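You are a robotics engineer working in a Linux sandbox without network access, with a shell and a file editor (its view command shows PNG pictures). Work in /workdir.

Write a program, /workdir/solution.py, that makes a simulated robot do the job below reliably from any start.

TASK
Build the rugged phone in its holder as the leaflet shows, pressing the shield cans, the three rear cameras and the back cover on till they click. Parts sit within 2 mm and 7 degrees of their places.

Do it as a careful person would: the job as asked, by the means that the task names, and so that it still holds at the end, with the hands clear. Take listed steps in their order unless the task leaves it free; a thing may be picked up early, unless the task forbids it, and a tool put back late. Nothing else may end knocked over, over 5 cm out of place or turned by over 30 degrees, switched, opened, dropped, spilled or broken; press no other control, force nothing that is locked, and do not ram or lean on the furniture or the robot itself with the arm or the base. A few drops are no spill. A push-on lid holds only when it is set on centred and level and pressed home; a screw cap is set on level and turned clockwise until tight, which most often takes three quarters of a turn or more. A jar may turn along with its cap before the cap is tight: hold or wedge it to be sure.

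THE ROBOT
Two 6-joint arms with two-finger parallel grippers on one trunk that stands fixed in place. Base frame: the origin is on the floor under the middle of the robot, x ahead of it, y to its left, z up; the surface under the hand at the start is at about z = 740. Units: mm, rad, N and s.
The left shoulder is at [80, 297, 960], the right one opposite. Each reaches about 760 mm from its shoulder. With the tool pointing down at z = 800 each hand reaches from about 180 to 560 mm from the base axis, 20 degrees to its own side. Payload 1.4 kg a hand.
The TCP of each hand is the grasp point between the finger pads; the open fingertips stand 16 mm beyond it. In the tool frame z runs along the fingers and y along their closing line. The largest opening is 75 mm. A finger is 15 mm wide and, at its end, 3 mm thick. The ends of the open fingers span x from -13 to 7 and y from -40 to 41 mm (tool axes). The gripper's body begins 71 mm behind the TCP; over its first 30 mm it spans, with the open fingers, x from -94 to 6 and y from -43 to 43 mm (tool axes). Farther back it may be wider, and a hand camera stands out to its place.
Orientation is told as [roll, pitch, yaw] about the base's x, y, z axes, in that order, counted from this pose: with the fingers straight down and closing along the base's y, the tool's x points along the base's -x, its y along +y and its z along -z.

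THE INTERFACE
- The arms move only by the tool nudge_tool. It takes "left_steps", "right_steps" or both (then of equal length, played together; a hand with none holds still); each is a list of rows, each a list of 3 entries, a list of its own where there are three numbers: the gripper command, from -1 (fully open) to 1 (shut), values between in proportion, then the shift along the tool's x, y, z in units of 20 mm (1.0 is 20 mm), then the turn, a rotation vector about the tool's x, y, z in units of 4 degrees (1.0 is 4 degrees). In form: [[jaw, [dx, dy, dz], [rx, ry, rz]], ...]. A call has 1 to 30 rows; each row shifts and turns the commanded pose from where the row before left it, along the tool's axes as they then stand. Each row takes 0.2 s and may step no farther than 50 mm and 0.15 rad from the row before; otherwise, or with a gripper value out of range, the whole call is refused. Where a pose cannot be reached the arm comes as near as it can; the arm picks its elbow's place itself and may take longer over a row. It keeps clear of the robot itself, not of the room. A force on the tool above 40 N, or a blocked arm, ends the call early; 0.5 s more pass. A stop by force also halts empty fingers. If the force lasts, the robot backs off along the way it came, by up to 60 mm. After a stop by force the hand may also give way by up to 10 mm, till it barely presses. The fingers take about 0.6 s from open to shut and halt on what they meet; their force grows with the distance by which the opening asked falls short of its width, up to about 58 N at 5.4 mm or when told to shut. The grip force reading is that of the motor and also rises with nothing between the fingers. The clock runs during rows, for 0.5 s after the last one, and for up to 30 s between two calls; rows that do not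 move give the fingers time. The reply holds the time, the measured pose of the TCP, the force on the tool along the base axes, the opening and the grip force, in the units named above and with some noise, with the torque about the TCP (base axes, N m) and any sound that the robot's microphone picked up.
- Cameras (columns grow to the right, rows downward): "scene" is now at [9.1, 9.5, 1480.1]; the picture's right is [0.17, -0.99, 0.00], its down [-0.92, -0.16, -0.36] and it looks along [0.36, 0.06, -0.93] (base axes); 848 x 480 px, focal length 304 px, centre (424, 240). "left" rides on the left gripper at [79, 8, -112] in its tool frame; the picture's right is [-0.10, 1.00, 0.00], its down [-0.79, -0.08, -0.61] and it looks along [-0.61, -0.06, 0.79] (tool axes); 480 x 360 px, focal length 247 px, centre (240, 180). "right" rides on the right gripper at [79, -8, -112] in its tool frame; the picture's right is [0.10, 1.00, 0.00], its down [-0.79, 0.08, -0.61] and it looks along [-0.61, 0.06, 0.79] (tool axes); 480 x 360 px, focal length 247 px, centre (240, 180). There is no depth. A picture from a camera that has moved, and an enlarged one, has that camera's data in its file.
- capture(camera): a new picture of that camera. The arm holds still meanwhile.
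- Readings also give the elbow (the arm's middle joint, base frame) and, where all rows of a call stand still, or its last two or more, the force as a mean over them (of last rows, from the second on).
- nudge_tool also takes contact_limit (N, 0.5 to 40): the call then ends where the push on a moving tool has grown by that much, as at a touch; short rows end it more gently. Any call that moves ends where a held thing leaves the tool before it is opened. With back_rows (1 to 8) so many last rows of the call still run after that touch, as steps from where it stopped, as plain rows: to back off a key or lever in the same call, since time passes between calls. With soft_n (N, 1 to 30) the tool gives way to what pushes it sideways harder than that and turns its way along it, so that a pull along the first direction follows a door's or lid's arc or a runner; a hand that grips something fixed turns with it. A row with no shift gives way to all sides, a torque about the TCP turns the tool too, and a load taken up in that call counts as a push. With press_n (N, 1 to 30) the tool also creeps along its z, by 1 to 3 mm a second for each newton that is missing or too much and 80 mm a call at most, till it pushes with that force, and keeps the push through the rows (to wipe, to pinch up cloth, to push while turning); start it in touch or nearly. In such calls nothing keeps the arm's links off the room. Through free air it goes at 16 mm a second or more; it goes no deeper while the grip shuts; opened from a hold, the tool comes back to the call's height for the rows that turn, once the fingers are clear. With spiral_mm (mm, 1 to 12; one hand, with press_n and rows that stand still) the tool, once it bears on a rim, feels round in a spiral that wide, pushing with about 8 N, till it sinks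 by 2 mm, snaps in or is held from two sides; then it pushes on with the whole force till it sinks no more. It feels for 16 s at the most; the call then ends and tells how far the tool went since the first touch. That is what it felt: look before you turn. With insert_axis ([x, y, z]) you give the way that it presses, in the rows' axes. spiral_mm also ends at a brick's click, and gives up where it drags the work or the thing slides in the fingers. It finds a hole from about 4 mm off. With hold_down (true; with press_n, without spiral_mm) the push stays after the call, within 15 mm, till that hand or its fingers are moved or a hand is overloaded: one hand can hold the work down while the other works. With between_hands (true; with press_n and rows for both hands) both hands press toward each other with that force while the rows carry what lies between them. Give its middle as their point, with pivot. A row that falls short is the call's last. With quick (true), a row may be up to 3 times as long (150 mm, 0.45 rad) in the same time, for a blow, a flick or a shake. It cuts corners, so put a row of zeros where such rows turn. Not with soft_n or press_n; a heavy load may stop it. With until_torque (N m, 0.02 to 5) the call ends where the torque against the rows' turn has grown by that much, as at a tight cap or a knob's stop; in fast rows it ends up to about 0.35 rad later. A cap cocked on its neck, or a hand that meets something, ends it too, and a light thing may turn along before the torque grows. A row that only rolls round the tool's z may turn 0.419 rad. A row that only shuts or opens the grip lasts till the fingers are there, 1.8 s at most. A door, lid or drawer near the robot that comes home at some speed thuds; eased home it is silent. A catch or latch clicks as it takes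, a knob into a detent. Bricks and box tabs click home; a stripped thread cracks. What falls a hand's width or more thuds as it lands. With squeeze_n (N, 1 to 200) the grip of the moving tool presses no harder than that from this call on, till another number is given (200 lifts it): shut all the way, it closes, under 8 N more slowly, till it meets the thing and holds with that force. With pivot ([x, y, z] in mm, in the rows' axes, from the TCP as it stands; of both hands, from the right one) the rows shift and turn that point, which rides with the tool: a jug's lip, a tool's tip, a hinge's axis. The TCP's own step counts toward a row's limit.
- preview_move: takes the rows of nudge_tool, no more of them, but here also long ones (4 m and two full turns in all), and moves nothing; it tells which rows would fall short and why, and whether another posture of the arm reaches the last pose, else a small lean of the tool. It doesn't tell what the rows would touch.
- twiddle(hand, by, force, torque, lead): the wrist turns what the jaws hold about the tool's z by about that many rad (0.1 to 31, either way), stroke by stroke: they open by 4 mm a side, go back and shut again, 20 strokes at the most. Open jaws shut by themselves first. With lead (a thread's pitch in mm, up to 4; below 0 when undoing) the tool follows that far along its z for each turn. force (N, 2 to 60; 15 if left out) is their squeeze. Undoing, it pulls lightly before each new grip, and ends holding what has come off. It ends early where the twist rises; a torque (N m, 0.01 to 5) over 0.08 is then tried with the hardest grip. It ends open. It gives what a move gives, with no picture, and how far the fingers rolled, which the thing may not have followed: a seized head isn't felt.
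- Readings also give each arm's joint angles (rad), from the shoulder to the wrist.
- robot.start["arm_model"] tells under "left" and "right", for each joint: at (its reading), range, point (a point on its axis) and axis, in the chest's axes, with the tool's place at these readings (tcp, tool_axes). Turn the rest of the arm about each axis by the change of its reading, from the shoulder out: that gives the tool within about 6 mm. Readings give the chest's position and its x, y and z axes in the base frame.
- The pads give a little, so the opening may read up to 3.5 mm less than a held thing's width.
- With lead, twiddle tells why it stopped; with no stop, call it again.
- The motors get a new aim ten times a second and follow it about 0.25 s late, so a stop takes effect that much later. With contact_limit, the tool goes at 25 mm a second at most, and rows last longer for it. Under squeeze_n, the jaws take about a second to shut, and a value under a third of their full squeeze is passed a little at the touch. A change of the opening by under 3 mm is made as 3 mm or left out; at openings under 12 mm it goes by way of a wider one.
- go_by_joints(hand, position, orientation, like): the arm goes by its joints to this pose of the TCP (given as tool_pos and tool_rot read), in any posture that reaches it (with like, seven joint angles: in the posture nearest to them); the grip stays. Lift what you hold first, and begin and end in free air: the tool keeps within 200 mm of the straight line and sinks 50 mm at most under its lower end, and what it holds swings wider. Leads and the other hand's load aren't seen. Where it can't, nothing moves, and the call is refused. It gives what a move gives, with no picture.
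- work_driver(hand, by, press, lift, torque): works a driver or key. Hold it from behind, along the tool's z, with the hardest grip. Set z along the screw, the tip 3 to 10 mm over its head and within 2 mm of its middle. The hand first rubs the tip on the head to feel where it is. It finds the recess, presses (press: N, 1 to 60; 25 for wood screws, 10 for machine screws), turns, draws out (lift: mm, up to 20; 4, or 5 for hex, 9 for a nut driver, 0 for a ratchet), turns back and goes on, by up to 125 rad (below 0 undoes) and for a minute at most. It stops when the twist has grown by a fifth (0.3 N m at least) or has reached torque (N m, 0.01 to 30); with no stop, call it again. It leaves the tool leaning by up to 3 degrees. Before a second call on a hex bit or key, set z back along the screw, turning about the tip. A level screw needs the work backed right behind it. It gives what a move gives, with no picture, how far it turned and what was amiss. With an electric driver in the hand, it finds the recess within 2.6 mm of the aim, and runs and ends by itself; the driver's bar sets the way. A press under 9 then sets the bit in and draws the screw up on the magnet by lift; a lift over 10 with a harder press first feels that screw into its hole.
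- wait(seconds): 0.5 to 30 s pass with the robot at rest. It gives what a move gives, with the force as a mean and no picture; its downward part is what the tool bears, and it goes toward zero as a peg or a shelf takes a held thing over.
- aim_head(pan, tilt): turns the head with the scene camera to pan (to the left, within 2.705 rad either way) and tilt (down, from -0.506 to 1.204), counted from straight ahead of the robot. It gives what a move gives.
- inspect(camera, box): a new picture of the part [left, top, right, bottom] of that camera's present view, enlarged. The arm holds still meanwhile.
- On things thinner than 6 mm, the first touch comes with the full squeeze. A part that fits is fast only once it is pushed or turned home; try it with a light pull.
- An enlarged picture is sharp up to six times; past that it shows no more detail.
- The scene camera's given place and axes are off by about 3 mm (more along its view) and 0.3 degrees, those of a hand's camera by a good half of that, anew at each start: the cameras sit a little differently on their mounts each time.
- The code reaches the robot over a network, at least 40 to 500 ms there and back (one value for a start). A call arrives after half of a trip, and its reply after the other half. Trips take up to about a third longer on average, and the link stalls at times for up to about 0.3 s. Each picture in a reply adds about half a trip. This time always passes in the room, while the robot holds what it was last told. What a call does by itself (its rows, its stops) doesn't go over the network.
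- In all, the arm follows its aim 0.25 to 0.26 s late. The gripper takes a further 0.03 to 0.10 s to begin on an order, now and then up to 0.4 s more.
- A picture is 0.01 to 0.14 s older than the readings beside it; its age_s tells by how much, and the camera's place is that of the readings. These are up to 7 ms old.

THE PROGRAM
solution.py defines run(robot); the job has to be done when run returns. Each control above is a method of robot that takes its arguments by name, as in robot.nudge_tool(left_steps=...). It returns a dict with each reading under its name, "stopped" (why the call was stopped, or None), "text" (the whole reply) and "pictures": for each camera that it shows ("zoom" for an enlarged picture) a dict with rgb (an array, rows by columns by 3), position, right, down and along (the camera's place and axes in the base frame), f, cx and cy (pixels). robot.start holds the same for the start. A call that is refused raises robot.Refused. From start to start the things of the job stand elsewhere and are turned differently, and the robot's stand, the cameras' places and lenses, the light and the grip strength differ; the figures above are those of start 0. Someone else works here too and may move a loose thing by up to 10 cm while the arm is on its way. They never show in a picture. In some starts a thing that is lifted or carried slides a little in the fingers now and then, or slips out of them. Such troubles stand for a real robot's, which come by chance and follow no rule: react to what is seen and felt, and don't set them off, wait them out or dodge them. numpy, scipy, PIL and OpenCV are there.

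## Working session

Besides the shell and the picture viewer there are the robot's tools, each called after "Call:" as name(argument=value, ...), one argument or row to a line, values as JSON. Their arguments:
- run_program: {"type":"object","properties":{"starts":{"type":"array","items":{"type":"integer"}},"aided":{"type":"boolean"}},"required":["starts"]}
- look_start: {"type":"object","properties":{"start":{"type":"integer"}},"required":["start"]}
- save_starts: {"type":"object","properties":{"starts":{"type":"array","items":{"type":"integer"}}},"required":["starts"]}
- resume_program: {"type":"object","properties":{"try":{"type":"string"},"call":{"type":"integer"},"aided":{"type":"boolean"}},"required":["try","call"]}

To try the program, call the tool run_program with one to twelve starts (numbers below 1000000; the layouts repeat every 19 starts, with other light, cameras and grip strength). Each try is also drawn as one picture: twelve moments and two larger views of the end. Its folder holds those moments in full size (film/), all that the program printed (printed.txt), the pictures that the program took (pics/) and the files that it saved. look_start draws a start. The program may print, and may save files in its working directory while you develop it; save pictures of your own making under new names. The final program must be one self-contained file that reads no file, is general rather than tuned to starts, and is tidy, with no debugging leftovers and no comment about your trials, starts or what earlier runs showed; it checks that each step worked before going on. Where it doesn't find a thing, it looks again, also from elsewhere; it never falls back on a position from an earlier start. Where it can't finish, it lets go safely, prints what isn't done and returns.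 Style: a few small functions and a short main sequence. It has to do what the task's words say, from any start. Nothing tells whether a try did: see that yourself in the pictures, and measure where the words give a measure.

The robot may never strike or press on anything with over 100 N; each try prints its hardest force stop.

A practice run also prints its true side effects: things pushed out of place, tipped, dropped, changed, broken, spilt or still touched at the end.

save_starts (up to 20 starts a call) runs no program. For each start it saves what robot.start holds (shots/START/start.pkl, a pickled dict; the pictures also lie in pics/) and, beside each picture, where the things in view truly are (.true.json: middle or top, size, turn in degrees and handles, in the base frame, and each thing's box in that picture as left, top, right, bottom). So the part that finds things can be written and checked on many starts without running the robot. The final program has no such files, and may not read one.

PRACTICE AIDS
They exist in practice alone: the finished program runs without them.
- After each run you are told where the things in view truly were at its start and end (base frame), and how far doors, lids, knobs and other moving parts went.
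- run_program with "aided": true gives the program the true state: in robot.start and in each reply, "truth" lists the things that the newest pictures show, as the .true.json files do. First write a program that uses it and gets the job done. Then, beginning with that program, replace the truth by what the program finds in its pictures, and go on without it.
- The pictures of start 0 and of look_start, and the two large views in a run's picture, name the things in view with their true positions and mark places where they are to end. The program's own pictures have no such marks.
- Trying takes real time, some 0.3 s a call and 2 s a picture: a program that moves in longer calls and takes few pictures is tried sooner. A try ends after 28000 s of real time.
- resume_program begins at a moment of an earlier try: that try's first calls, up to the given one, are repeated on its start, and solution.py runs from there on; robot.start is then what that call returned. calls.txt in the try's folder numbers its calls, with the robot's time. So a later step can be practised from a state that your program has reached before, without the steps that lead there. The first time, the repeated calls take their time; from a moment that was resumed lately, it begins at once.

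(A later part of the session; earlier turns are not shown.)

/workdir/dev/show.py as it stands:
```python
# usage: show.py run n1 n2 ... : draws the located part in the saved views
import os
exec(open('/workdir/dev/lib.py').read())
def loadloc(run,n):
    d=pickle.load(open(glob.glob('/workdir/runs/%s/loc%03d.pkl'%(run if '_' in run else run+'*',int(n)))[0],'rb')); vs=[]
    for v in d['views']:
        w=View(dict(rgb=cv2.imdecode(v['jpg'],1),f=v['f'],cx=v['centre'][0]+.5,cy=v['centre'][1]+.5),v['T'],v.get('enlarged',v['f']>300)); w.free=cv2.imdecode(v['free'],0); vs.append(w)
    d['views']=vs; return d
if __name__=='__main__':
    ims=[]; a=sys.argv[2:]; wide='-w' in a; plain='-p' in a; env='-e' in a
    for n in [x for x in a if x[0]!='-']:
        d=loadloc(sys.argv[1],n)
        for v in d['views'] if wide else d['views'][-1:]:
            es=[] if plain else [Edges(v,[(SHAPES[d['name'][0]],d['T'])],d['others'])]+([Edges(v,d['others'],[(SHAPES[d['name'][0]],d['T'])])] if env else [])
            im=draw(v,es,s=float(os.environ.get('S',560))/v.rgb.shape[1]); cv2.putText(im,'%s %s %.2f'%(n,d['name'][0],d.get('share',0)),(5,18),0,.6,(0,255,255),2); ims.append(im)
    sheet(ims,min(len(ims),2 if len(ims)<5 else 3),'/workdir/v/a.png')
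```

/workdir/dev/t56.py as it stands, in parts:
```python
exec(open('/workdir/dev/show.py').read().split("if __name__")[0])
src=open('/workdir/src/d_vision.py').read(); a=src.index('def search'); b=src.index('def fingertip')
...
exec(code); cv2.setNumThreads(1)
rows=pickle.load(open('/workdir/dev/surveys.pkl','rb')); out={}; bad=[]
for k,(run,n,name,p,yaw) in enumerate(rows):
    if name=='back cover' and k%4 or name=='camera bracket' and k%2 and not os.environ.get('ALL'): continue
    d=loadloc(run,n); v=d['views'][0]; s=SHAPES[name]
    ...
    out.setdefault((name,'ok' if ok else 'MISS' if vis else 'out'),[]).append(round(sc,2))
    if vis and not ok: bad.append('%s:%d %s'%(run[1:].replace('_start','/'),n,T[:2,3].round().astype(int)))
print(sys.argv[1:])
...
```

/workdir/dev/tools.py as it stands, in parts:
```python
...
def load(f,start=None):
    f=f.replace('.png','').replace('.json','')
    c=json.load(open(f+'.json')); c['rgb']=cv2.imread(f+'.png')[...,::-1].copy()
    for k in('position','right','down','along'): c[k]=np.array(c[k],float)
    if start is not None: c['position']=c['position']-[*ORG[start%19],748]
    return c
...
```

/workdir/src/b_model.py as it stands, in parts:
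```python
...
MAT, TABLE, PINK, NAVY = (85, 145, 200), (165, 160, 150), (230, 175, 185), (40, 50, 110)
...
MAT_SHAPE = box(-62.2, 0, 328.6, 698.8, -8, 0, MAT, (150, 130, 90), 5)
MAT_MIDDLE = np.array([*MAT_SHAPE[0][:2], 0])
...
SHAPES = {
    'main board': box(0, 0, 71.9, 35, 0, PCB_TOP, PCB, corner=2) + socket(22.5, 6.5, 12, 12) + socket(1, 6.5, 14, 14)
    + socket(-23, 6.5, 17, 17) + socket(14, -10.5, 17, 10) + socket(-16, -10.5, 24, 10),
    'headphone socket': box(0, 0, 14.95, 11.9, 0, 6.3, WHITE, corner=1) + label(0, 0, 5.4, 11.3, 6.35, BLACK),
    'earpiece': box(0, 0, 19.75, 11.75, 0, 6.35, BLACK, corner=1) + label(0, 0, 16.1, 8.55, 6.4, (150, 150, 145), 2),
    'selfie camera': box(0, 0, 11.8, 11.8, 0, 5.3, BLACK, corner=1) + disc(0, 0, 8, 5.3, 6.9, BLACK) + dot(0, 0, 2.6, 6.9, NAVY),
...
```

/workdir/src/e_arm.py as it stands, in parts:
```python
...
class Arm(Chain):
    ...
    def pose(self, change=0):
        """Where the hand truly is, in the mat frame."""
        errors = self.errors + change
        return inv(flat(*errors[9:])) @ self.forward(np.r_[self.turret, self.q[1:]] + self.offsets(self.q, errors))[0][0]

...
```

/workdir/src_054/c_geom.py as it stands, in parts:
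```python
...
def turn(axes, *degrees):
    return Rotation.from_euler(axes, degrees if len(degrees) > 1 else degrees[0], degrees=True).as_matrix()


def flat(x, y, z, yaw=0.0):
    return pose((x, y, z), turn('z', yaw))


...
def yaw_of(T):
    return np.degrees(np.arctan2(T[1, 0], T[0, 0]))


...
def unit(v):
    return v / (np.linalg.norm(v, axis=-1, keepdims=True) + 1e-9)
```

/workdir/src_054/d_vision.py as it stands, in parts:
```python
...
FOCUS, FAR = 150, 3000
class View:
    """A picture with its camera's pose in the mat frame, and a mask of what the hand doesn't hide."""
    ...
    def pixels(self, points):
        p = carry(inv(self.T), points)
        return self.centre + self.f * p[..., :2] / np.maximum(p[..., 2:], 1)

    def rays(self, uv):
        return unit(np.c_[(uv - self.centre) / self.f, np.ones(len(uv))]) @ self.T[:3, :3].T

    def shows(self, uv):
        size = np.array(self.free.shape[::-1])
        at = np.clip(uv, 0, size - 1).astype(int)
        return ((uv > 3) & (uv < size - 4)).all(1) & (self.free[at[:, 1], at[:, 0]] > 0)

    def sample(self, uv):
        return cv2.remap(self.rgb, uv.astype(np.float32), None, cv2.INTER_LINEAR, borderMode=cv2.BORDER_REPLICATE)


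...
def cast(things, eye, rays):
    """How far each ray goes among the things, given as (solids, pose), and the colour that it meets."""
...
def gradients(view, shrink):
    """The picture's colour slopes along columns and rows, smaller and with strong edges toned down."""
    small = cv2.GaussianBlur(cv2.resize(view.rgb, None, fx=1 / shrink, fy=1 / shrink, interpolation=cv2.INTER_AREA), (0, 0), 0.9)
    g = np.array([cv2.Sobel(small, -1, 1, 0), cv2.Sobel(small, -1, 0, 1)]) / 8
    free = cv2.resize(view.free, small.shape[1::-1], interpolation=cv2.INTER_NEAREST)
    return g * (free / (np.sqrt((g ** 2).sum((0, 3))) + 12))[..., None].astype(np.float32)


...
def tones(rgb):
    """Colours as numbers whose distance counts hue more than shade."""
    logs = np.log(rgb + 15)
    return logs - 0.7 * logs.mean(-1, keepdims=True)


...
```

```bash
cd /workdir; cat > dev/s2.py <<'E'
def shades(view, things, step):
    """At every so many pixels: the picture's tone with the light's tint taken out, and the tone that the things should show there."""
    uv = np.moveaxis(np.indices(view.free.shape)[::-1, ::step, ::step], 0, 2)
    depth, colour = cast(things, view.T[:3, 3], view.rays(uv.reshape(-1, 2)))
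    seen, due, free = tones(cv2.blur(view.rgb, (3, 3))[::step, ::step]), tones(colour.reshape(*uv.shape[:2], 3)), view.free[::step, ::step] > 0
    known = free & (depth.reshape(free.shape) < FAR)
    return seen - np.median((seen - due)[known if known.any() else free], 0), due


def from_above(middle, radius, scale):
    """An empty view of a square round a point from far above, with so many pixels to a mm, and the points that it shows."""
    size = 2 * int(radius * scale) + 1
    view = View({'rgb': np.zeros((size, size, 3)), 'f': FAR * scale, 'cx': size / 2, 'cy': size / 2},
                pose(np.add(middle, (0, 0, FAR)), turn('x', 180)))
    down, right = (np.indices((size, size)) - size // 2) / scale
    return view, middle + np.dstack([right, -down, 0 * right])


def search(solids, view, known, middle, radius, scale, step):
    solids = np.asarray(solids)
    top = np.add(middle, (0, 0, np.median(solids[:, 5])))
    seen, points = from_above(top, radius, scale)
    model, spots = from_above(top, np.linalg.norm(np.abs(solids[:, :2]) + solids[:, 2:4], axis=1).max() + 8, scale)
    maps = view.pixels(points).astype(np.float32)
    seen.rgb, seen.free = view.sample(maps), cv2.remap(view.free, maps, None, cv2.INTER_NEAREST)
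    depth, colour = cast([(solids, pose(middle))], model.T[:3, 3], unit(spots - model.T[:3, 3]).reshape(-1, 3))
    inside = depth.reshape(model.free.shape) < 2 * FAR
    colour, layers = colour.reshape(model.rgb.shape), []
    if known:
        colour[~inside] = MAT
        free = seen.free * (np.abs(points - MAT_MIDDLE)[..., :2] < np.add(MAT_SHAPE[0][2:4], (45, 80))).all(2)
        tone, due = (cv2.remap(layer.astype(np.float32), maps / 2, None, cv2.INTER_LINEAR) for layer in shades(view, known, 2))
        absent = np.min([np.linalg.norm(tone - np.roll(due, (a, b), (0, 1)), axis=2) for a in (-TOL, 0, TOL) for b in (-TOL, 0, TOL)], 0)
        seen.free = free * cv2.dilate(np.clip(absent / M1 - M2, 0, 1), np.ones((DIL, DIL)))
        for paint in np.unique(colour[inside], axis=0):
            present = np.minimum(np.linalg.norm(tone - tones(paint), axis=2), CAP)
            mask = ((colour == paint).all(2) & inside).astype(np.float32)
            layers.append((((absent - present) / (absent + present + 0.1) * free).astype(np.float32),
                           W * (mask - K * cv2.GaussianBlur(mask, (0, 0), 5) * ~inside) / inside.sum()))
    slopes_seen, found = np.dstack(gradients(seen, 1)), []
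    for yaw in range(-180, 180, step):
        def turned(picture):
            return cv2.warpAffine(picture.astype(np.float32), cv2.getRotationMatrix2D(model.centre, yaw, 1), model.free.shape, borderMode=cv2.BORDER_REPLICATE)
        model.rgb = turned(colour)
        slopes_due = np.dstack(gradients(model, 1))
        pairs = [*zip(cv2.split(slopes_seen), cv2.split(slopes_due / (slopes_due ** 2).sum())), *((layer, turned(mask)) for layer, mask in layers)]
        _, score, _, (u, v) = cv2.minMaxLoc(sum(cv2.filter2D(layer, -1, mask, borderType=cv2.BORDER_CONSTANT) for layer, mask in pairs))
        found.append((score, flat(*points[v, u, :2], middle[2], yaw)))
    return max(found, key=lambda match: match[0])
E
cat > dev/t57.py <<'E'
exec(open('/workdir/dev/show.py').read().split("if __name__")[0])
exec(open('/workdir/dev/s2.py').read()); cv2.setNumThreads(1)
TOL,M1,M2,DIL,CAP,W,K=2,0.12,0.9,7,9,1,0.6
for a in sys.argv[1:]: exec(a)
rows=pickle.load(open('/workdir/dev/surveys.pkl','rb')); out={}; bad=[]; t=time.time(); c=0
for k,(run,n,name,p,yaw) in enumerate(rows):
    if (name=='back cover' and k%4 or name=='camera bracket' and k%2) and not os.environ.get('ALL'): continue
    d=loadloc(run,n); v=d['views'][0]; s=SHAPES[name]
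    vis=v.shows(v.pixels(p[None]))[0] and np.abs(p-d['args'][0])[:2].max()<150
    if not vis and k%3: continue
    sc,T=search(s,v,d['others'],*d['args']); c+=1
    ray=p-v.T[:3,3]; pp=p-ray/ray[2]*p[2]
    err=np.linalg.norm((T[:3,3]-pp)[:2]); dy=(yaw_of(T)-yaw+90)%180-90; ok=bool(err<9 and abs(dy)<20)
    out.setdefault((name,'ok' if ok else 'MISS' if vis else 'out'),[]).append(round(sc,2))
    if vis and not ok: bad.append('%s:%d %s'%(run[1:].replace('_start','/'),n,T[:2,3].round().astype(int)))
print(sys.argv[1:],round((time.time()-t)/c,1),'s each')
print(*('%s %s %d %s'%(k[0][-7:],k[1],len(out[k]),np.percentile(out[k],(0,50,100))) for k in sorted(out)),sep=' | ')
print(*bad,sep='; ')
E
(python3 dev/t57.py > v/o1.txt &  python3 dev/t57.py CAP=0.3 > v/o2.txt; wait); cat v/o1.txt v/o2.txt
```

```text
[] 4.2 s each
k cover ok 11 [0.84 1.25 1.43] | battery ok 3 [1.14 1.21 1.25] | bracket MISS 1 [0.74 0.74 0.74] | bracket ok 19 [0.33 0.86 1.23] | bracket out 3 [0.13 0.14 0.22] | t board MISS 6 [0.33 0.48 0.58] | t board ok 9 [0.46 0.59 0.92] | t board out 4 [0.15 0.29 0.34] | ng coil ok 2 [0.86 0.95 1.03] | a strip ok 1 [0.64 0.64 0.64] | n board ok 3 [0.2  0.54 0.68] | t guard MISS 1 [0.61 0.61 0.61] | t guard ok 5 [0.71 0.79 1.55] | t guard out 2 [0.3  0.32 0.33]
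56/66:10 [-171  184]; 57/4:97 [ -18 -161]; 57/4:103 [ -18 -161]; 57/4:109 [ -17 -161]; 57/8:74 [ -15 -160]; 57/8:80 [ -15 -158]; 57/8:86 [ -13 -160]; 57/8:142 [-114 -172]
['CAP=0.3'] 4.2 s each
k cover ok 11 [0.93 1.3  1.45] | battery ok 3 [1.15 1.21 1.24] | bracket MISS 1 [0.73 0.73 0.73] | bracket ok 19 [0.33 0.84 1.21] | bracket out 3 [0.14 0.21 0.25] | t board MISS 6 [0.4  0.59 0.63] | t board ok 9 [0.5  0.64 0.95] | t board out 4 [0.2  0.41 0.64] | ng coil ok 2 [0.88 0.96 1.04] | a strip ok 1 [0.75 0.75 0.75] | n board ok 3 [0.28 0.61 0.72] | t guard MISS 2 [0.62 0.72 0.82] | t guard ok 4 [0.7  1.14 1.52] | t guard out 2 [0.32 0.33 0.34]
56/66:10 [-174  187]; 57/4:97 [ -18 -161]; 57/4:103 [ -18 -161]; 57/4:109 [-268   33]; 57/8:74 [ -15 -160]; 57/8:80 [ -14 -158]; 57/8:86 [ -13 -160]; 57/8:136 [ -44 -140]; 57/8:142 [-113 -172]
```

```bash
cd /workdir; ls; wc -l src/*.py; cat dev/mk.sh; cat src/a_head.py src/b_model.py
```

```text
dev
pics
runs
shots
solution.py
src
src_043
src_048
src_054
start0
v
    7 src/a_head.py
  146 src/b_model.py
   44 src/c_geom.py
  296 src/d_vision.py
  363 src/e_arm.py
  151 src/f_plan.py
  356 src/g_job.py
 1363 total
#!/bin/bash
cd /workdir; cat src/[a-x]_*.py dev/pre.py dev/hooks.py dev/$1.py > solution.py
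from collections import Counter
from contextlib import suppress

import cv2
import numpy as np
from scipy.spatial.transform import Rotation


# ---------------------------------------------------------------- shapes
# Lengths are in mm. The "mat frame" has its origin on the mat under the phone's middle, x across the phone and
# y toward its camera end. A shape is a list of upright solids, turned as the part lies in the phone.

MAT, TABLE, PINK, NAVY = (85, 145, 200), (165, 160, 150), (230, 175, 185), (40, 50, 110)
WHITE, SILVER, STEEL, GREY = (232, 228, 212), (205, 203, 200), (120, 145, 170), (135, 135, 137)
DARK, CHARCOAL, BLACK, ORANGE, BROWN = (70, 70, 70), (60, 60, 60), (50, 50, 50), (228, 128, 48), (150, 75, 30)
PCB, GREEN, RED, BLUE, GOLD = (50, 78, 136), (35, 115, 55), (235, 95, 85), (65, 100, 195), (205, 165, 75)
FOAM, FLOOR, PCB_TOP, WALL, PIN_TOP = 7.85, 15.4, 1.45, 2.5, 26.5
SIDES = (-1, 1)


def box(x, y, sx, sy, z0, z1, top, side=None, corner=0.0):
    """One solid: middle, half sizes, heights, corner radius, colour of its top and of its sides."""
    return [[x, y, sx / 2, sy / 2, z0, z1, corner, *top, *(side or np.multiply(top, 0.75))]]


def disc(x, y, d, z0, z1, top, side=None):
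    return box(x, y, d, d, z0, z1, top, side, d / 2)


def label(x, y, sx, sy, z, colour, corner=0.0):
    return box(x, y, sx, sy, z - 0.3, z + 0.05, colour, colour, corner)


def dot(x, y, d, z, colour):
    return label(x, y, d, d, z, colour, d / 2)


def join(shapes):
    return sum(shapes, [])


def fence(x, y, sx, sy, z0, z1, thick, colour, side):
    """Four walls round an opening of sx by sy."""
    return join(box(x + s * (sx + thick) / 2, y, thick, sy + 2 * thick, z0, z1, colour, side)
                + box(x, y + s * (sy + thick) / 2, sx, thick, z0, z1, colour, side) for s in SIDES)


def pocket(x, y, sx, sy, floor=ORANGE, wall=BROWN):
    return label(x, y, sx + 0.5, sy + 0.5, FLOOR, floor) + fence(x, y, sx + 0.5, sy + 0.5, FLOOR, FLOOR + 1.5, 1.1, GREY, wall) \
        + fence(x, y, sx + 2.7, sy + 2.7, FLOOR, FLOOR + WALL, 0.4, GREY, GREY)


def socket(x, y, sx, sy):
    top = PCB_TOP + WALL
    return label(x, y, sx + 0.8, sy + 0.8, PCB_TOP, BLACK) + fence(x, y, sx + 0.8, sy + 0.8, PCB_TOP, top - 1.15, 0.9, SILVER, BLACK) \
        + fence(x, y, sx + 2.6, sy + 2.6, top - 1.2, top, 0.35, SILVER, SILVER) + fence(x, y, sx + 3.3, sy + 3.3, PCB_TOP, top, 0.03, SILVER, PCB)


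def lens(size, ring):
    return box(0, 0, size - 0.15, size - 0.15, 0, 5.7, SILVER, STEEL, 1) + label(0, 0, size - 1.45, size - 1.45, 6.45, BLACK) \
        + disc(0, 0, size - 2.3, 6.5, 8.35, ring) + dot(0, 0, size - 4.55, 8.35, BLACK) + dot(0, 0, size * 0.29, 8.4, NAVY)


def can(size, columns, colour, side):
    return box(0, 0, size - 0.2, 9.8, 0, 3.7, colour, side, 1) \
        + join(dot(4 * k - 2 * columns + 2, 2 * s, 0.95, 3.95, DARK) for k in range(columns) for s in SIDES)


def window(x0, x1, x, size):
    """The strip of the bracket's plate from x0 to x1, with a square window at x."""
    return join(box((a + b) / 2, 0, b - a, 35, 3.9, 5.5, CHARCOAL) for a, b in ((x0, x - size / 2), (x + size / 2, x1))) \
        + join(box(x, (a + b) / 2, size, b - a, 3.9, 5.5, CHARCOAL) for a, b in ((-17.5, 6.5 - size / 2), (6.5 + size / 2, 17.5)))


MAT_SHAPE = box(-62.2, 0, 328.6, 698.8, -8, 0, MAT, (150, 130, 90), 5)
MAT_MIDDLE = np.array([*MAT_SHAPE[0][:2], 0])
HOLDER = box(0, 0, 108, 198, 0, 11.55, WHITE, (170, 175, 170), 7) + join(
    box(45.25 * a, 78.4 * b, 6.1, 30, 11.55, 14.8, WHITE) + box(26.8 * a, 90.3 * b, 30.9, 6.1, 11.55, 14.8, WHITE) for a in SIDES for b in SIDES)
FRAME = box(0, 0, 81.8, 171.9, 11.55, FLOOR, GREY, BLACK, 10) + join(
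    box(38.1 * s, 0, 1.5, 151.5, FLOOR, FLOOR + WALL, GREY, DARK) + box(0, 83.1 * s, 61.5, 1.5, FLOOR, FLOOR + WALL, GREY, DARK) for s in SIDES) \
    + pocket(26, 74, 12, 12) + pocket(0, 74, 20, 12) + pocket(-26, 74, 15, 12) + pocket(26.25, -56.5, 17.5, 15) + pocket(-21, -56.5, 28, 15) \
    + pocket(32.6, 14, 5, 20) + pocket(-32.6, -34, 5, 20) + pocket(0, -10, 54, 70, DARK, BLACK) + dot(5, -56.5, 13.5, FLOOR + 1.45, ORANGE) \
    + join(disc(x, y, 2.9, FLOOR, 25.4, GOLD, (150, 105, 30)) for x, y in ((30, 36.5), (-32.5, 36.5), (32.5, -34), (-32.5, 14), (17, -72), (-12, -72)))
ANTENNA = box(0, 0, 4.95, 20, 0, 6.15, GREEN, corner=1) + join(label(0, 4.72 * k, 3.1, 3.1, 6.2, (240, 210, 110)) for k in (-1.5, -0.5, 0.5, 1.5))
SHAPES = {
    'main board': box(0, 0, 71.9, 35, 0, PCB_TOP, PCB, corner=2) + socket(22.5, 6.5, 12, 12) + socket(1, 6.5, 14, 14)
    + socket(-23, 6.5, 17, 17) + socket(14, -10.5, 17, 10) + socket(-16, -10.5, 24, 10),
    'headphone socket': box(0, 0, 14.95, 11.9, 0, 6.3, WHITE, corner=1) + label(0, 0, 5.4, 11.3, 6.35, BLACK),
    'earpiece': box(0, 0, 19.75, 11.75, 0, 6.35, BLACK, corner=1) + label(0, 0, 16.1, 8.55, 6.4, (150, 150, 145), 2),
    'selfie camera': box(0, 0, 11.8, 11.8, 0, 5.3, BLACK, corner=1) + disc(0, 0, 8, 5.3, 6.9, BLACK) + dot(0, 0, 2.6, 6.9, NAVY),
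    'long shield can': can(24, 5, SILVER, STEEL),
    'short shield can': can(17, 3, GOLD, (115, 115, 70)),
    'large camera': lens(17, BLACK),
    'medium camera': lens(14, BLUE),
    'small camera': lens(12, (200, 55, 45)),
    'camera bracket': window(-36, -10, -23, 18.6) + window(-10, 12, 1, 15.6) + window(12, 36, 22.5, 13.6),
    'loudspeaker': box(0, 0, 27.75, 14.7, 0, 6.8, BLACK, corner=1) + label(0, 0, 22.55, 10.6, 6.85, (150, 150, 145), 2.5),
    'vibration motor': disc(0, 0, 12.9, 0, 6, (170, 170, 165), STEEL) + dot(0, 0, 9.1, 6.55, BLUE),
    'sim reader': box(0, 0, 17.25, 14.65, 0, 5.8, SILVER, STEEL, 1) + label(0, 0, 14.75, 6.05, 5.9, (85, 80, 65)),
    'charge port board': box(0, 0, 46, 14, 0, PCB_TOP, PCB, corner=1) + box(0.1, -3.3, 8.6, 7.6, PCB_TOP, 4.35, (185, 180, 172), GREY, 1),
    'port guard': box(0, 0, 50, 14.1, 3.9, 5.45, WHITE, corner=1.5) + join(box(21.7 * s, 0, 1.5, 11.7, 0, 3.9, WHITE) for s in SIDES)
    + dot(17, 2.1, 3.9, 5.45, GREY) + dot(-12, 2.1, 3.9, 5.45, GREY),
    'far antenna strip': ANTENNA,
    'near antenna strip': ANTENNA,
    'battery': box(0, 0, 53.9, 70.1, 0, 7, (215, 212, 212), (160, 170, 185), 2) + label(0, 30.45, 52.3, 7.65, 7, RED)
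    + box(0, 36.6, 12, 3.8, 0.8, 4.3, (205, 125, 50)),
    'charging coil': box(0, 0, 72, 56, 0, 1.4, DARK, corner=2.5) + disc(0, 0, 41.6, 1.4, 4.4, (190, 120, 70), (110, 60, 30)) + dot(0, 0, 16.6, 4.4, DARK),
    'back cover': box(0, 3, 82, 172, 0, 14.5, (225, 115, 60), (160, 70, 30), 9) + box(0, 57.2, 68.4, 24, 14.5, 15.6, BLACK, corner=4)
    + box(0, 0, 25.5, 70, 14.5, 23.5, BLACK, corner=4),
}
# The kit's foam blocks: middle, size, and the turn in degrees of the part that belongs on each.
KIT = {
    'main board': (3, 160, 49.8, 21.8, 0), 'headphone socket': (43, 322, 12, 9, 0), 'earpiece': (43, 225, 9, 17, 90),
    'selfie camera': (43, 275, 9, 9, 0), 'long shield can': (-27, 225, 21, 7, 0), 'short shield can': (-27, 275, 7, 14, 90),
    'large camera': (-97, 225, 14, 14, 0), 'medium camera': (-97, 275, 11, 11, 0), 'small camera': (-97, 322, 9, 9, 0),
    'camera bracket': (-132, 160, 69.9, 30, 0), 'loudspeaker': (43, -255, 25, 12, 0), 'vibration motor': (43, -315, 10, 10, 0),
    'sim reader': (-22, -255, 12, 14.5, 90), 'charge port board': (-127, -255, 35.9, 9.9, 0), 'port guard': (-127, -315, 45.9, 10.8, 0),
    'far antenna strip': (-12, -315, 4.9, 17, 0), 'near antenna strip': (-57, -315, 4.9, 17, 0),
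    'battery': (13, -170, 39.9, 54, 0), 'charging coil': (-122, -170, 53.9, 40, 0),
}
BOARD = MAT_SHAPE + join(box(x, y, sx, sy, 0, FOAM, PINK, (185, 140, 160)) for x, y, sx, sy, _ in KIT.values())
# The parts in the leaflet's order: the place in the phone, the part that it is measured from, the width to grip
# across x and across y (0: not that way), and how far above its underside the fingers end, either way or each way.
PARTS = {
    'main board': ((0, 47.5, 17.5), None, (0, 35), -0.4),
    'headphone socket': ((-26, 74, FLOOR), None, (15, 12), 2.9),
    'earpiece': ((0, 74, FLOOR), None, (20, 12), 2.9),
    'selfie camera': ((26, 74, FLOOR), None, (12, 12), 3.0),
    'long shield can': ((-16, -10.5, PCB_TOP), 'main board', (24, 10), 1.5),
    'short shield can': ((14, -10.5, PCB_TOP), 'main board', (17, 10), 1.5),
    'large camera': ((-23, 6.5, PCB_TOP), 'main board', (17, 17), 2.6),
    'medium camera': ((1, 6.5, PCB_TOP), 'main board', (14, 14), 2.6),
    'small camera': ((22.5, 6.5, PCB_TOP), 'main board', (12, 12), 2.6),
    'camera bracket': ((0, 47.5, 17.4 + PCB_TOP), None, (72, 35), (2.2, 3.4)),
    'loudspeaker': ((-21, -56.5, FLOOR), None, (28, 15), 3.2),
    'vibration motor': ((5, -56.5, FLOOR), None, (13, 13), 2.8),
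    'sim reader': ((26.25, -56.5, FLOOR), None, (17.5, 15), 2.7),
    'charge port board': ((0, -74.1, 17.4), None, (46, 14), -0.6),
    'port guard': ((0, -74.1, 17.4 + PCB_TOP), None, (50, 14), (2.2, 3.4)),
    'far antenna strip': ((32.6, 14, FLOOR), None, (5, 20), 2.9),
    'near antenna strip': ((-32.6, -34, FLOOR), None, (5, 20), 2.9),
    'battery': ((0, -10, FLOOR), None, (54, 70), 2.8),
    'charging coil': ((0, -10, FLOOR + 7), None, (41.6, 41.6), 1.75),
    'back cover': ((0, -3, FLOOR), None, (25.5, 70), 16),
}
ROUND = ('vibration motor', 'charging coil')
FIRM = (BOARD, HOLDER, FRAME, SHAPES['main board'])
THIN = ('main board', 'charge port board')
# Parts that come down at a slant toward y, to pass their neighbours, and parts that the fingers may open only so far round.
SLANTS, SNUG = {'battery': -0.17}, {'charging coil': 8}
# Wide parts, whose size in a picture tells how far off they are.
FLAT = (*THIN, 'camera bracket', 'port guard', 'battery', 'charging coil')
CLICKS = ('long shield can', 'short shield can', 'large camera', 'medium camera', 'small camera', 'back cover')
```

```bash
cd /workdir; cat src/c_geom.py src/d_vision.py
```

```text
# ---------------------------------------------------------------- poses

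def pose(p=(0, 0, 0), rotation=np.eye(3)):
    T = np.eye(4)
    T[:3, :3], T[:3, 3] = rotation, p
    return T


def turn(axes, *degrees):
    return Rotation.from_euler(axes, degrees if len(degrees) > 1 else degrees[0], degrees=True).as_matrix()


def flat(x, y, z, yaw=0.0):
    return pose((x, y, z), turn('z', yaw))


def inv(T):
    return pose(-T[:3, :3].T @ T[:3, 3], T[:3, :3].T)


def carry(T, points):
    return np.asarray(points, float) @ T[:3, :3].T + T[:3, 3]


def step_pose(step):
    return pose(step[:3], Rotation.from_rotvec(step[3:]).as_matrix())


def step_of(T):
    return np.r_[T[:3, 3], Rotation.from_matrix(T[:3, :3]).as_rotvec()]


def yaw_of(T):
    return np.degrees(np.arctan2(T[1, 0], T[0, 0]))


def lean_of(T):
    return np.degrees(np.arccos(np.clip(T[2, 2], -1, 1)))


def unit(v):
    return v / (np.linalg.norm(v, axis=-1, keepdims=True) + 1e-9)


# ---------------------------------------------------------------- seeing

FOCUS, FAR = 150, 3000


class View:
    """A picture with its camera's pose in the mat frame, and a mask of what the hand doesn't hide."""

    def __init__(self, picture, T, enlarged=False):
        self.rgb, self.f, self.T, self.enlarged = picture['rgb'].astype(np.float32), picture['f'], T, enlarged
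        self.centre = np.array([picture['cx'], picture['cy']]) - 0.5
        self.free = np.ones(self.rgb.shape[:2], np.uint8)

    def pixels(self, points):
        p = carry(inv(self.T), points)
        return self.centre + self.f * p[..., :2] / np.maximum(p[..., 2:], 1)

    def rays(self, uv):
        return unit(np.c_[(uv - self.centre) / self.f, np.ones(len(uv))]) @ self.T[:3, :3].T

    def shows(self, uv):
        size = np.array(self.free.shape[::-1])
        at = np.clip(uv, 0, size - 1).astype(int)
        return ((uv > 3) & (uv < size - 4)).all(1) & (self.free[at[:, 1], at[:, 0]] > 0)

    def sample(self, uv):
        return cv2.remap(self.rgb, uv.astype(np.float32), None, cv2.INTER_LINEAR, borderMode=cv2.BORDER_REPLICATE)


def camera_pose(picture):
    axes = np.column_stack([picture['right'], picture['down'], picture['along']])
    return pose(picture['position'], Rotation.from_matrix(axes).as_matrix())


def cast(things, eye, rays):
    """How far each ray goes among the things, given as (solids, pose), and the colour that it meets."""
    depth, colour = np.full(len(rays), 1e4), np.tile(np.array(TABLE, float), (len(rays), 1))
    for solids, T in things:
        solids, o, d = np.asarray(solids), carry(inv(T), eye), rays @ T[:3, :3] + 1e-9
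        low = np.c_[solids[:, :2] - solids[:, 2:4], solids[:, 4]] - o
        high = np.c_[solids[:, :2] + solids[:, 2:4], solids[:, 5]] - o
        middle, reach = (low + high) / 2, np.linalg.norm(high - low, axis=1) / 2
        r, s = np.nonzero((d @ middle.T) ** 2 > (middle ** 2).sum(1) - reach ** 2)
        a, b = low[s] / d[r], high[s] / d[r]
        enter, leave = np.minimum(a, b), np.maximum(a, b)
        k = solids[s, 6] >= solids[s, 2:4].max(1)
        dk, mk = d[r[k], :2], middle[s[k], :2]
        dd = (dk ** 2).sum(1)
        along = (dk * mk).sum(1) / dd
        half = along ** 2 - ((mk ** 2).sum(1) - solids[s[k], 2] ** 2) / dd
        half = np.sign(half) * np.sqrt(np.abs(half))
        enter[k, :2], leave[k, :2] = (along - half)[:, None], (along + half)[:, None]
        t = enter.max(1)
        hits = np.flatnonzero((t < leave.min(1)) & (t > 0) & (t < depth[r]))
        hits = hits[np.argsort(-t[hits])]
        depth[r[hits]] = t[hits]
        colour[r[hits]] = np.where((enter[hits, 2] >= t[hits])[:, None], solids[s[hits], 7:10], solids[s[hits], 10:13])
    return depth, colour


def rims(solids, eye, spacing):
    """Points and directions along the rims of the solids, and up the flanks of tall round ones."""
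    out = []
    for x, y, hx, hy, z0, z1, corner in np.asarray(solids)[:, :7]:
        if corner >= max(hx, hy):
            a = np.linspace(0, 2 * np.pi, max(10, int(2 * np.pi * hx / spacing)), endpoint=False)
            n = np.c_[np.cos(a), np.sin(a)]
            xy = n * hx + (x, y)
            across = unit(np.array([y - eye[1], eye[0] - x]))
            out += [[[*((x, y) + s * hx * across), z, 0, 0, 1]] for s in SIDES for z in np.arange(z0 + 2.5, z1 - 1, spacing)]
        else:
            xs, ys = ((np.arange(k) + 0.5) / k * 2 * h - h for h in (hx - corner, hy - corner)
                      for k in [int(2 * h / spacing + 0.5) or 1])
            xy = np.vstack([np.c_[0 * ys + s * hx, ys] for s in (-1, 1)] + [np.c_[xs, 0 * xs + s * hy] for s in (-1, 1)]) + (x, y)
            n = np.repeat([[-1, 0], [1, 0], [0, -1], [0, 1]], [len(ys)] * 2 + [len(xs)] * 2, 0)
        rows = np.c_[xy, np.full(len(xy), z1), -n[:, 1], n[:, 0], np.zeros(len(xy))]
        out.append(rows)
        if z1 - z0 > 0.5:
            out.append(rows[((eye[:2] - xy) * n).sum(1) > 0] - (0, 0, z1 - z0, 0, 0, 0))
    return np.vstack(out)


class Edges:
    """The edge points of some things that a view should show, with the change of colour across each."""

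    def __init__(self, view, things, others=(), gap=5):
        eye, rows = view.T[:3, 3], []
        for solids, T in things:
            solids = np.asarray(solids)
            distance = max(np.linalg.norm(T[:3, 3] - eye) if solids[:, 2].max() < 100 else eye[2], 120)
            r = rims(solids, carry(inv(T), eye), gap * distance / view.f)
            rows.append(np.c_[carry(T, r[:, :3]), r[:, 3:] @ T[:3, :3].T])
        rows = np.vstack(rows)
        rows = rows[view.shows(view.pixels(rows[:, :3]))]
        uv = view.pixels(rows[:, :3])
        normal = unit(view.pixels(rows[:, :3] + rows[:, 3:]) - uv)[:, ::-1] * (1, -1)
        depth, colour = cast([*things, *others], eye, view.rays(np.vstack([uv, uv + 1.5 * normal, uv - 1.5 * normal])))
        n = len(rows)
        change = colour[n:2 * n] - colour[2 * n:]
        keep = (depth[:n] > np.linalg.norm(rows[:, :3] - eye, axis=1) - 0.3) & (np.linalg.norm(change, axis=1) > 30)
        self.view, self.points, self.normal, self.change = view, rows[keep, :3], normal[keep], change[keep]

    def responses(self, reach):
        """How much the picture looks like each edge (0 to 1), at every half pixel across it."""
        uv, across = self.view.pixels(self.points), np.arange(-2 * reach - 2, 2 * reach + 3) / 2
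        middle = uv[:, None] + self.normal[:, None] * across[:, None]
        along = self.normal[:, ::-1] * (1, -1)
        profile = np.mean([self.view.sample(middle + k * along[:, None]) for k in (-2, -1, 0, 1, 2)], 0)
        profile = np.einsum('nkc,nc->nk', profile, unit(self.change))
        slope = np.maximum(profile[:, 4:] - profile[:, :-4], 0) / (0.5 * np.linalg.norm(self.change, axis=1)[:, None])
        return slope / (slope + 0.5)


def peaks(response, expected, width):
    """The likeliest place of each edge near where it is expected, in pixels, and its strength."""
    reach = (response.shape[1] - 1) / 4
    across = np.arange(1, response.shape[1] - 1) / 2 - reach
    a, b, c = response[:, :-2], response[:, 1:-1], response[:, 2:]
    score = b * ((b >= a) & (b > c)) * np.exp(-0.5 * ((across - expected[:, None]) / width) ** 2)
    row, k = np.arange(len(b)), score.argmax(1)
    a, b, c = a[row, k], b[row, k], c[row, k]
    return across[k] + np.clip(0.25 * (c - a) / (2 * b - a - c + 1e-6), -0.3, 0.3), b * (score[row, k] > 0)


def slopes(edges, frame):
    """Pixels that each edge point moves across its edge for a small step, in the frame's axes, of what it is on."""
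    view = edges.view
    p = carry(inv(view.T), edges.points)
    g = np.c_[edges.normal, -(edges.normal * p[:, :2]).sum(1) / p[:, 2]] * view.f / p[:, 2:]
    g = g @ view.T[:3, :3].T @ frame[:3, :3]
    return np.c_[g, np.cross(carry(inv(frame), edges.points), g)]


def fit(edge_sets, frame, spread, reach, centre=np.zeros(6)):
    """The small step that lays the edges on the pictures' own, given its expected size along and about the frame's axes.

    Also gives the share of the edges that is then found, and the step's covariance.
    """
    J = np.vstack([slopes(e, frame) for e in edge_sets])
    prior = np.diag(1 / np.square(np.r_[spread[:3], np.radians(spread[3:])]))
    if len(J) < 8:
        return np.zeros(6), 0.0, np.linalg.inv(prior)
    response = np.vstack([e.responses(reach) for e in edge_sets if len(e.points)])
    step = np.zeros(6)
    for width in np.geomspace(reach / 1.5, 0.7, 9):
        found, strength = peaks(response, J @ step, 1.5 * width)
        weight = strength ** 2 / (1 + ((found - J @ step) / width) ** 2) ** 2 / (0.5 + width ** 2)
        H = J.T @ (J * weight[:, None]) + prior
        step = np.linalg.solve(H, J.T @ (weight * found) + prior @ centre)
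    return step, np.mean((strength > 0.35) & (np.abs(found - J @ step) < 1.2)), np.linalg.inv(H)


def gradients(view, shrink):
    """The picture's colour slopes along columns and rows, smaller and with strong edges toned down."""
    small = cv2.GaussianBlur(cv2.resize(view.rgb, None, fx=1 / shrink, fy=1 / shrink, interpolation=cv2.INTER_AREA), (0, 0), 0.9)
    g = np.array([cv2.Sobel(small, -1, 1, 0), cv2.Sobel(small, -1, 0, 1)]) / 8
    free = cv2.resize(view.free, small.shape[1::-1], interpolation=cv2.INTER_NEAREST)
    return g * (free / (np.sqrt((g ** 2).sum((0, 3))) + 12))[..., None].astype(np.float32)


def slide(edges, reach, shrink=2, slopes_seen=None):
    """The shift in the picture, up to reach pixels, at which the edges match best, and how well (0 to 1)."""
    g = gradients(edges.view, shrink) if slopes_seen is None else slopes_seen
    if len(edges.points) < 8:
        return np.zeros(2), 0.0
    at = np.rint((edges.view.pixels(edges.points) + 0.5) / shrink - 0.5).astype(int)
    low, size, pad = at.min(0), np.ptp(at, axis=0) + 1, int(reach / shrink) + 1
    score = 0
    for axis in (0, 1):
        template = np.zeros((size[1], size[0], 3), np.float32)
        np.add.at(template, (at[:, 1] - low[1], at[:, 0] - low[0]), unit(edges.change) * edges.normal[:, axis, None])
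        padded = cv2.copyMakeBorder(g[axis], pad, pad, pad, pad, cv2.BORDER_CONSTANT)
        window = padded[low[1]:low[1] + size[1] + 2 * pad, low[0]:low[0] + size[0] + 2 * pad]
        score = score + cv2.matchTemplate(window, template, cv2.TM_CCORR)
    _, best, _, where = cv2.minMaxLoc(score)
    return (np.array(where) - pad) * float(shrink), best / len(at)


def place_camera(views, things, others, reach, spread=(20, 20, 20, 5, 5, 5), rounds=(8, 4, 3)):
    """Corrects the pose that the views share, by the things of known place.

    Gives the share of their edges that is found, and the covariance of the point in focus.
    """
    def move(T):
        for view in views:
            view.T = T

    first = views[0]
    if reach:
        shift, _ = slide(Edges(first, things, others), reach)
        move(first.T @ pose(rotation=Rotation.from_rotvec(np.array([shift[1], -shift[0], 0]) / first.f).as_matrix()))
    for width in rounds:
        frame = first.T @ pose((0, 0, FOCUS))
        step, share, cov = fit([Edges(view, things, others) for view in views], frame, spread, width)
        move(frame @ inv(step_pose(step)) @ pose((0, 0, -FOCUS)))
    return share, cov


def locate(solids, guess, views, others, spread, reach=0, axes=np.eye(4)):
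    """The pose of a thing near a guess, and the share of its edges that is found there.

    spread: the expected error along and about the axes, which are fixed to the thing.
    reach: how many mm it may lie aside in the enlarged views.
    """
    frame = guess @ axes
    if reach:
        middle = carry(inv(axes), (0, 0, np.asarray(solids)[:, 5].mean()))
        rows, shifts = [np.diag(0.3 / np.array(spread[:3]))], [np.zeros(3)]
        for view in [view for view in views if view.enlarged]:
            uv = view.pixels(carry(frame, middle + np.eye(4, 3)))
            rows.append((uv[:3] - uv[3]).T)
            shifts.append(slide(Edges(view, [(solids, guess)], others), reach * np.abs(rows[-1]).max())[0])
        frame = frame @ pose(np.linalg.lstsq(np.vstack(rows), np.concatenate(shifts))[0])
    start = frame
    for width in (14, 8, 4, 3)[reach < 7:]:
        edge_sets = [Edges(view, [(solids, frame @ inv(axes))], others) for view in views]
        step, share, _ = fit(edge_sets, frame, spread, width, step_of(inv(frame) @ start))
        frame = frame @ step_pose(step)
    return frame @ inv(axes), share


def tones(rgb):
    """Colours as numbers whose distance counts hue more than shade."""
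    logs = np.log(rgb + 15)
    return logs - 0.7 * logs.mean(-1, keepdims=True)


def oddness(view, things, step):
    """At every so many pixels: how far the picture's colour is from what the things should show there, and that colour."""
    uv = np.moveaxis(np.indices(view.free.shape)[::-1, ::step, ::step], 0, 2)
    depth, colour = cast(things, view.T[:3, 3], view.rays(uv.reshape(-1, 2)))
    colour, free = colour.reshape(*uv.shape[:2], 3), view.free[::step, ::step] > 0
    gap = tones(cv2.blur(view.rgb, (3, 3))[::step, ::step]) - tones(colour)
    known = free & (depth.reshape(free.shape) < FAR)
    light = np.median(gap[known if known.any() else free], 0)
    return np.linalg.norm(gap - light, axis=2) * free, colour


def evidence(solids, T, views, others):
    """Whether the colours of the views speak for a thing at a pose (up to 1) or against it (down to -1)."""
    sums = np.zeros(2)
    for view in views:
        (absent, plain), (present, painted) = (oddness(view, things, 5) for things in (others, [*others, (solids, T)]))
        sums += [odd[(plain != painted).any(2)].sum() for odd in (absent, present)]
    return (sums[0] - sums[1]) / (sums.sum() + 1e-9)


def from_above(middle, radius, scale):
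    """An empty view of a square round a point from far above, with so many pixels to a mm."""
    size = 2 * int(radius * scale)
    return View({'rgb': np.zeros((size, size, 3)), 'f': FAR * scale, 'cx': size / 2, 'cy': size / 2},
                pose(np.add(middle, (0, 0, FAR)), turn('x', 180)))


def search(solids, view, known, middle, radius, scale, step):
    """The best match for a thing that lies level with a point and within a radius of it: its score and pose.

    What the known things explain is left out, and so is all that lies far off the mat. step: the degrees between the turns tried.
    """
    top = np.add(middle, (0, 0, np.median(np.asarray(solids)[:, 5])))
    blank, seen = from_above(top, radius, scale), from_above(top, radius, scale)
    rays = seen.rays(np.indices(seen.free.shape)[::-1].reshape(2, -1).T)
    points = (seen.T[:3, 3] - rays * FAR / rays[:, 2:]).reshape(*seen.free.shape, 3)
    maps = view.pixels(points).astype(np.float32)
    seen.rgb, seen.free = view.sample(maps), cv2.remap(view.free, maps, None, cv2.INTER_NEAREST)
    if known:
        odd = np.clip(oddness(view, known, 2)[0] / 0.25 - 0.8, 0, 1).astype(np.float32)
        odd = cv2.dilate(cv2.erode(odd, np.ones((2, 2)), anchor=(0, 0)), np.ones((6, 6)))
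        near = (np.abs(points - MAT_MIDDLE)[..., :2] < np.add(MAT_SHAPE[0][2:4], (45, 80))).all(2)
        seen.free = seen.free * near * cv2.remap(odd, maps / 2, None, cv2.INTER_LINEAR)
    slopes_seen, found = gradients(seen, 1), []
    for yaw in range(-180, 180, step):
        T = flat(*middle, yaw)
        shift, score = slide(Edges(blank, [(solids, T)], [(MAT_SHAPE, pose(middle))] * bool(known), gap=2), radius * scale, 1, slopes_seen)
        found.append((score, pose((shift[0] / scale, -shift[1] / scale, 0)) @ T))
    return max(found, key=lambda match: match[0])


def fingertip(view):
    """The middle of the last 6 square mm of the finger that an enlarged view shows against the mat. None if it isn't clear."""
    crop = np.s_[95:265, 150:330]
    blue, free = cv2.GaussianBlur(view.rgb[..., 2] - view.rgb[..., 0], (0, 0), 1.5)[crop], view.free[crop] > 0
    dark = blue < 0.5 * np.median(blue[free])
    labels = cv2.connectedComponents(dark.astype(np.uint8))[1]
    finger = labels == np.bincount(labels[dark & ~free], minlength=2).argmax()
    top = finger.any(1).argmax()
    column = int(np.flatnonzero(finger[top]).mean())
    window = np.zeros_like(finger)
    window[max(top - 15, 0):top + 45, max(column - 45, 0):column + 45] = True
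    near = cv2.dilate(finger.astype(np.uint8), np.ones((9, 9))) > 0
    if (window & ~near).sum() < 1500 or np.median(blue[free]) < 20:
        return None
    finger = window & near & (blue < (np.median(blue[window & ~near]) + np.median(blue[window & finger])) / 2)
    counts = finger.sum(1)
    weight = finger * np.clip((6 * (view.f / FOCUS) ** 2 - np.cumsum(counts) + counts) / np.maximum(counts, 1), 0, 1)[:, None]
    return (np.indices(finger.shape)[::-1] * weight).sum((1, 2)) / (weight.sum() + 1e-9) + (crop[1].start, crop[0].start)
```

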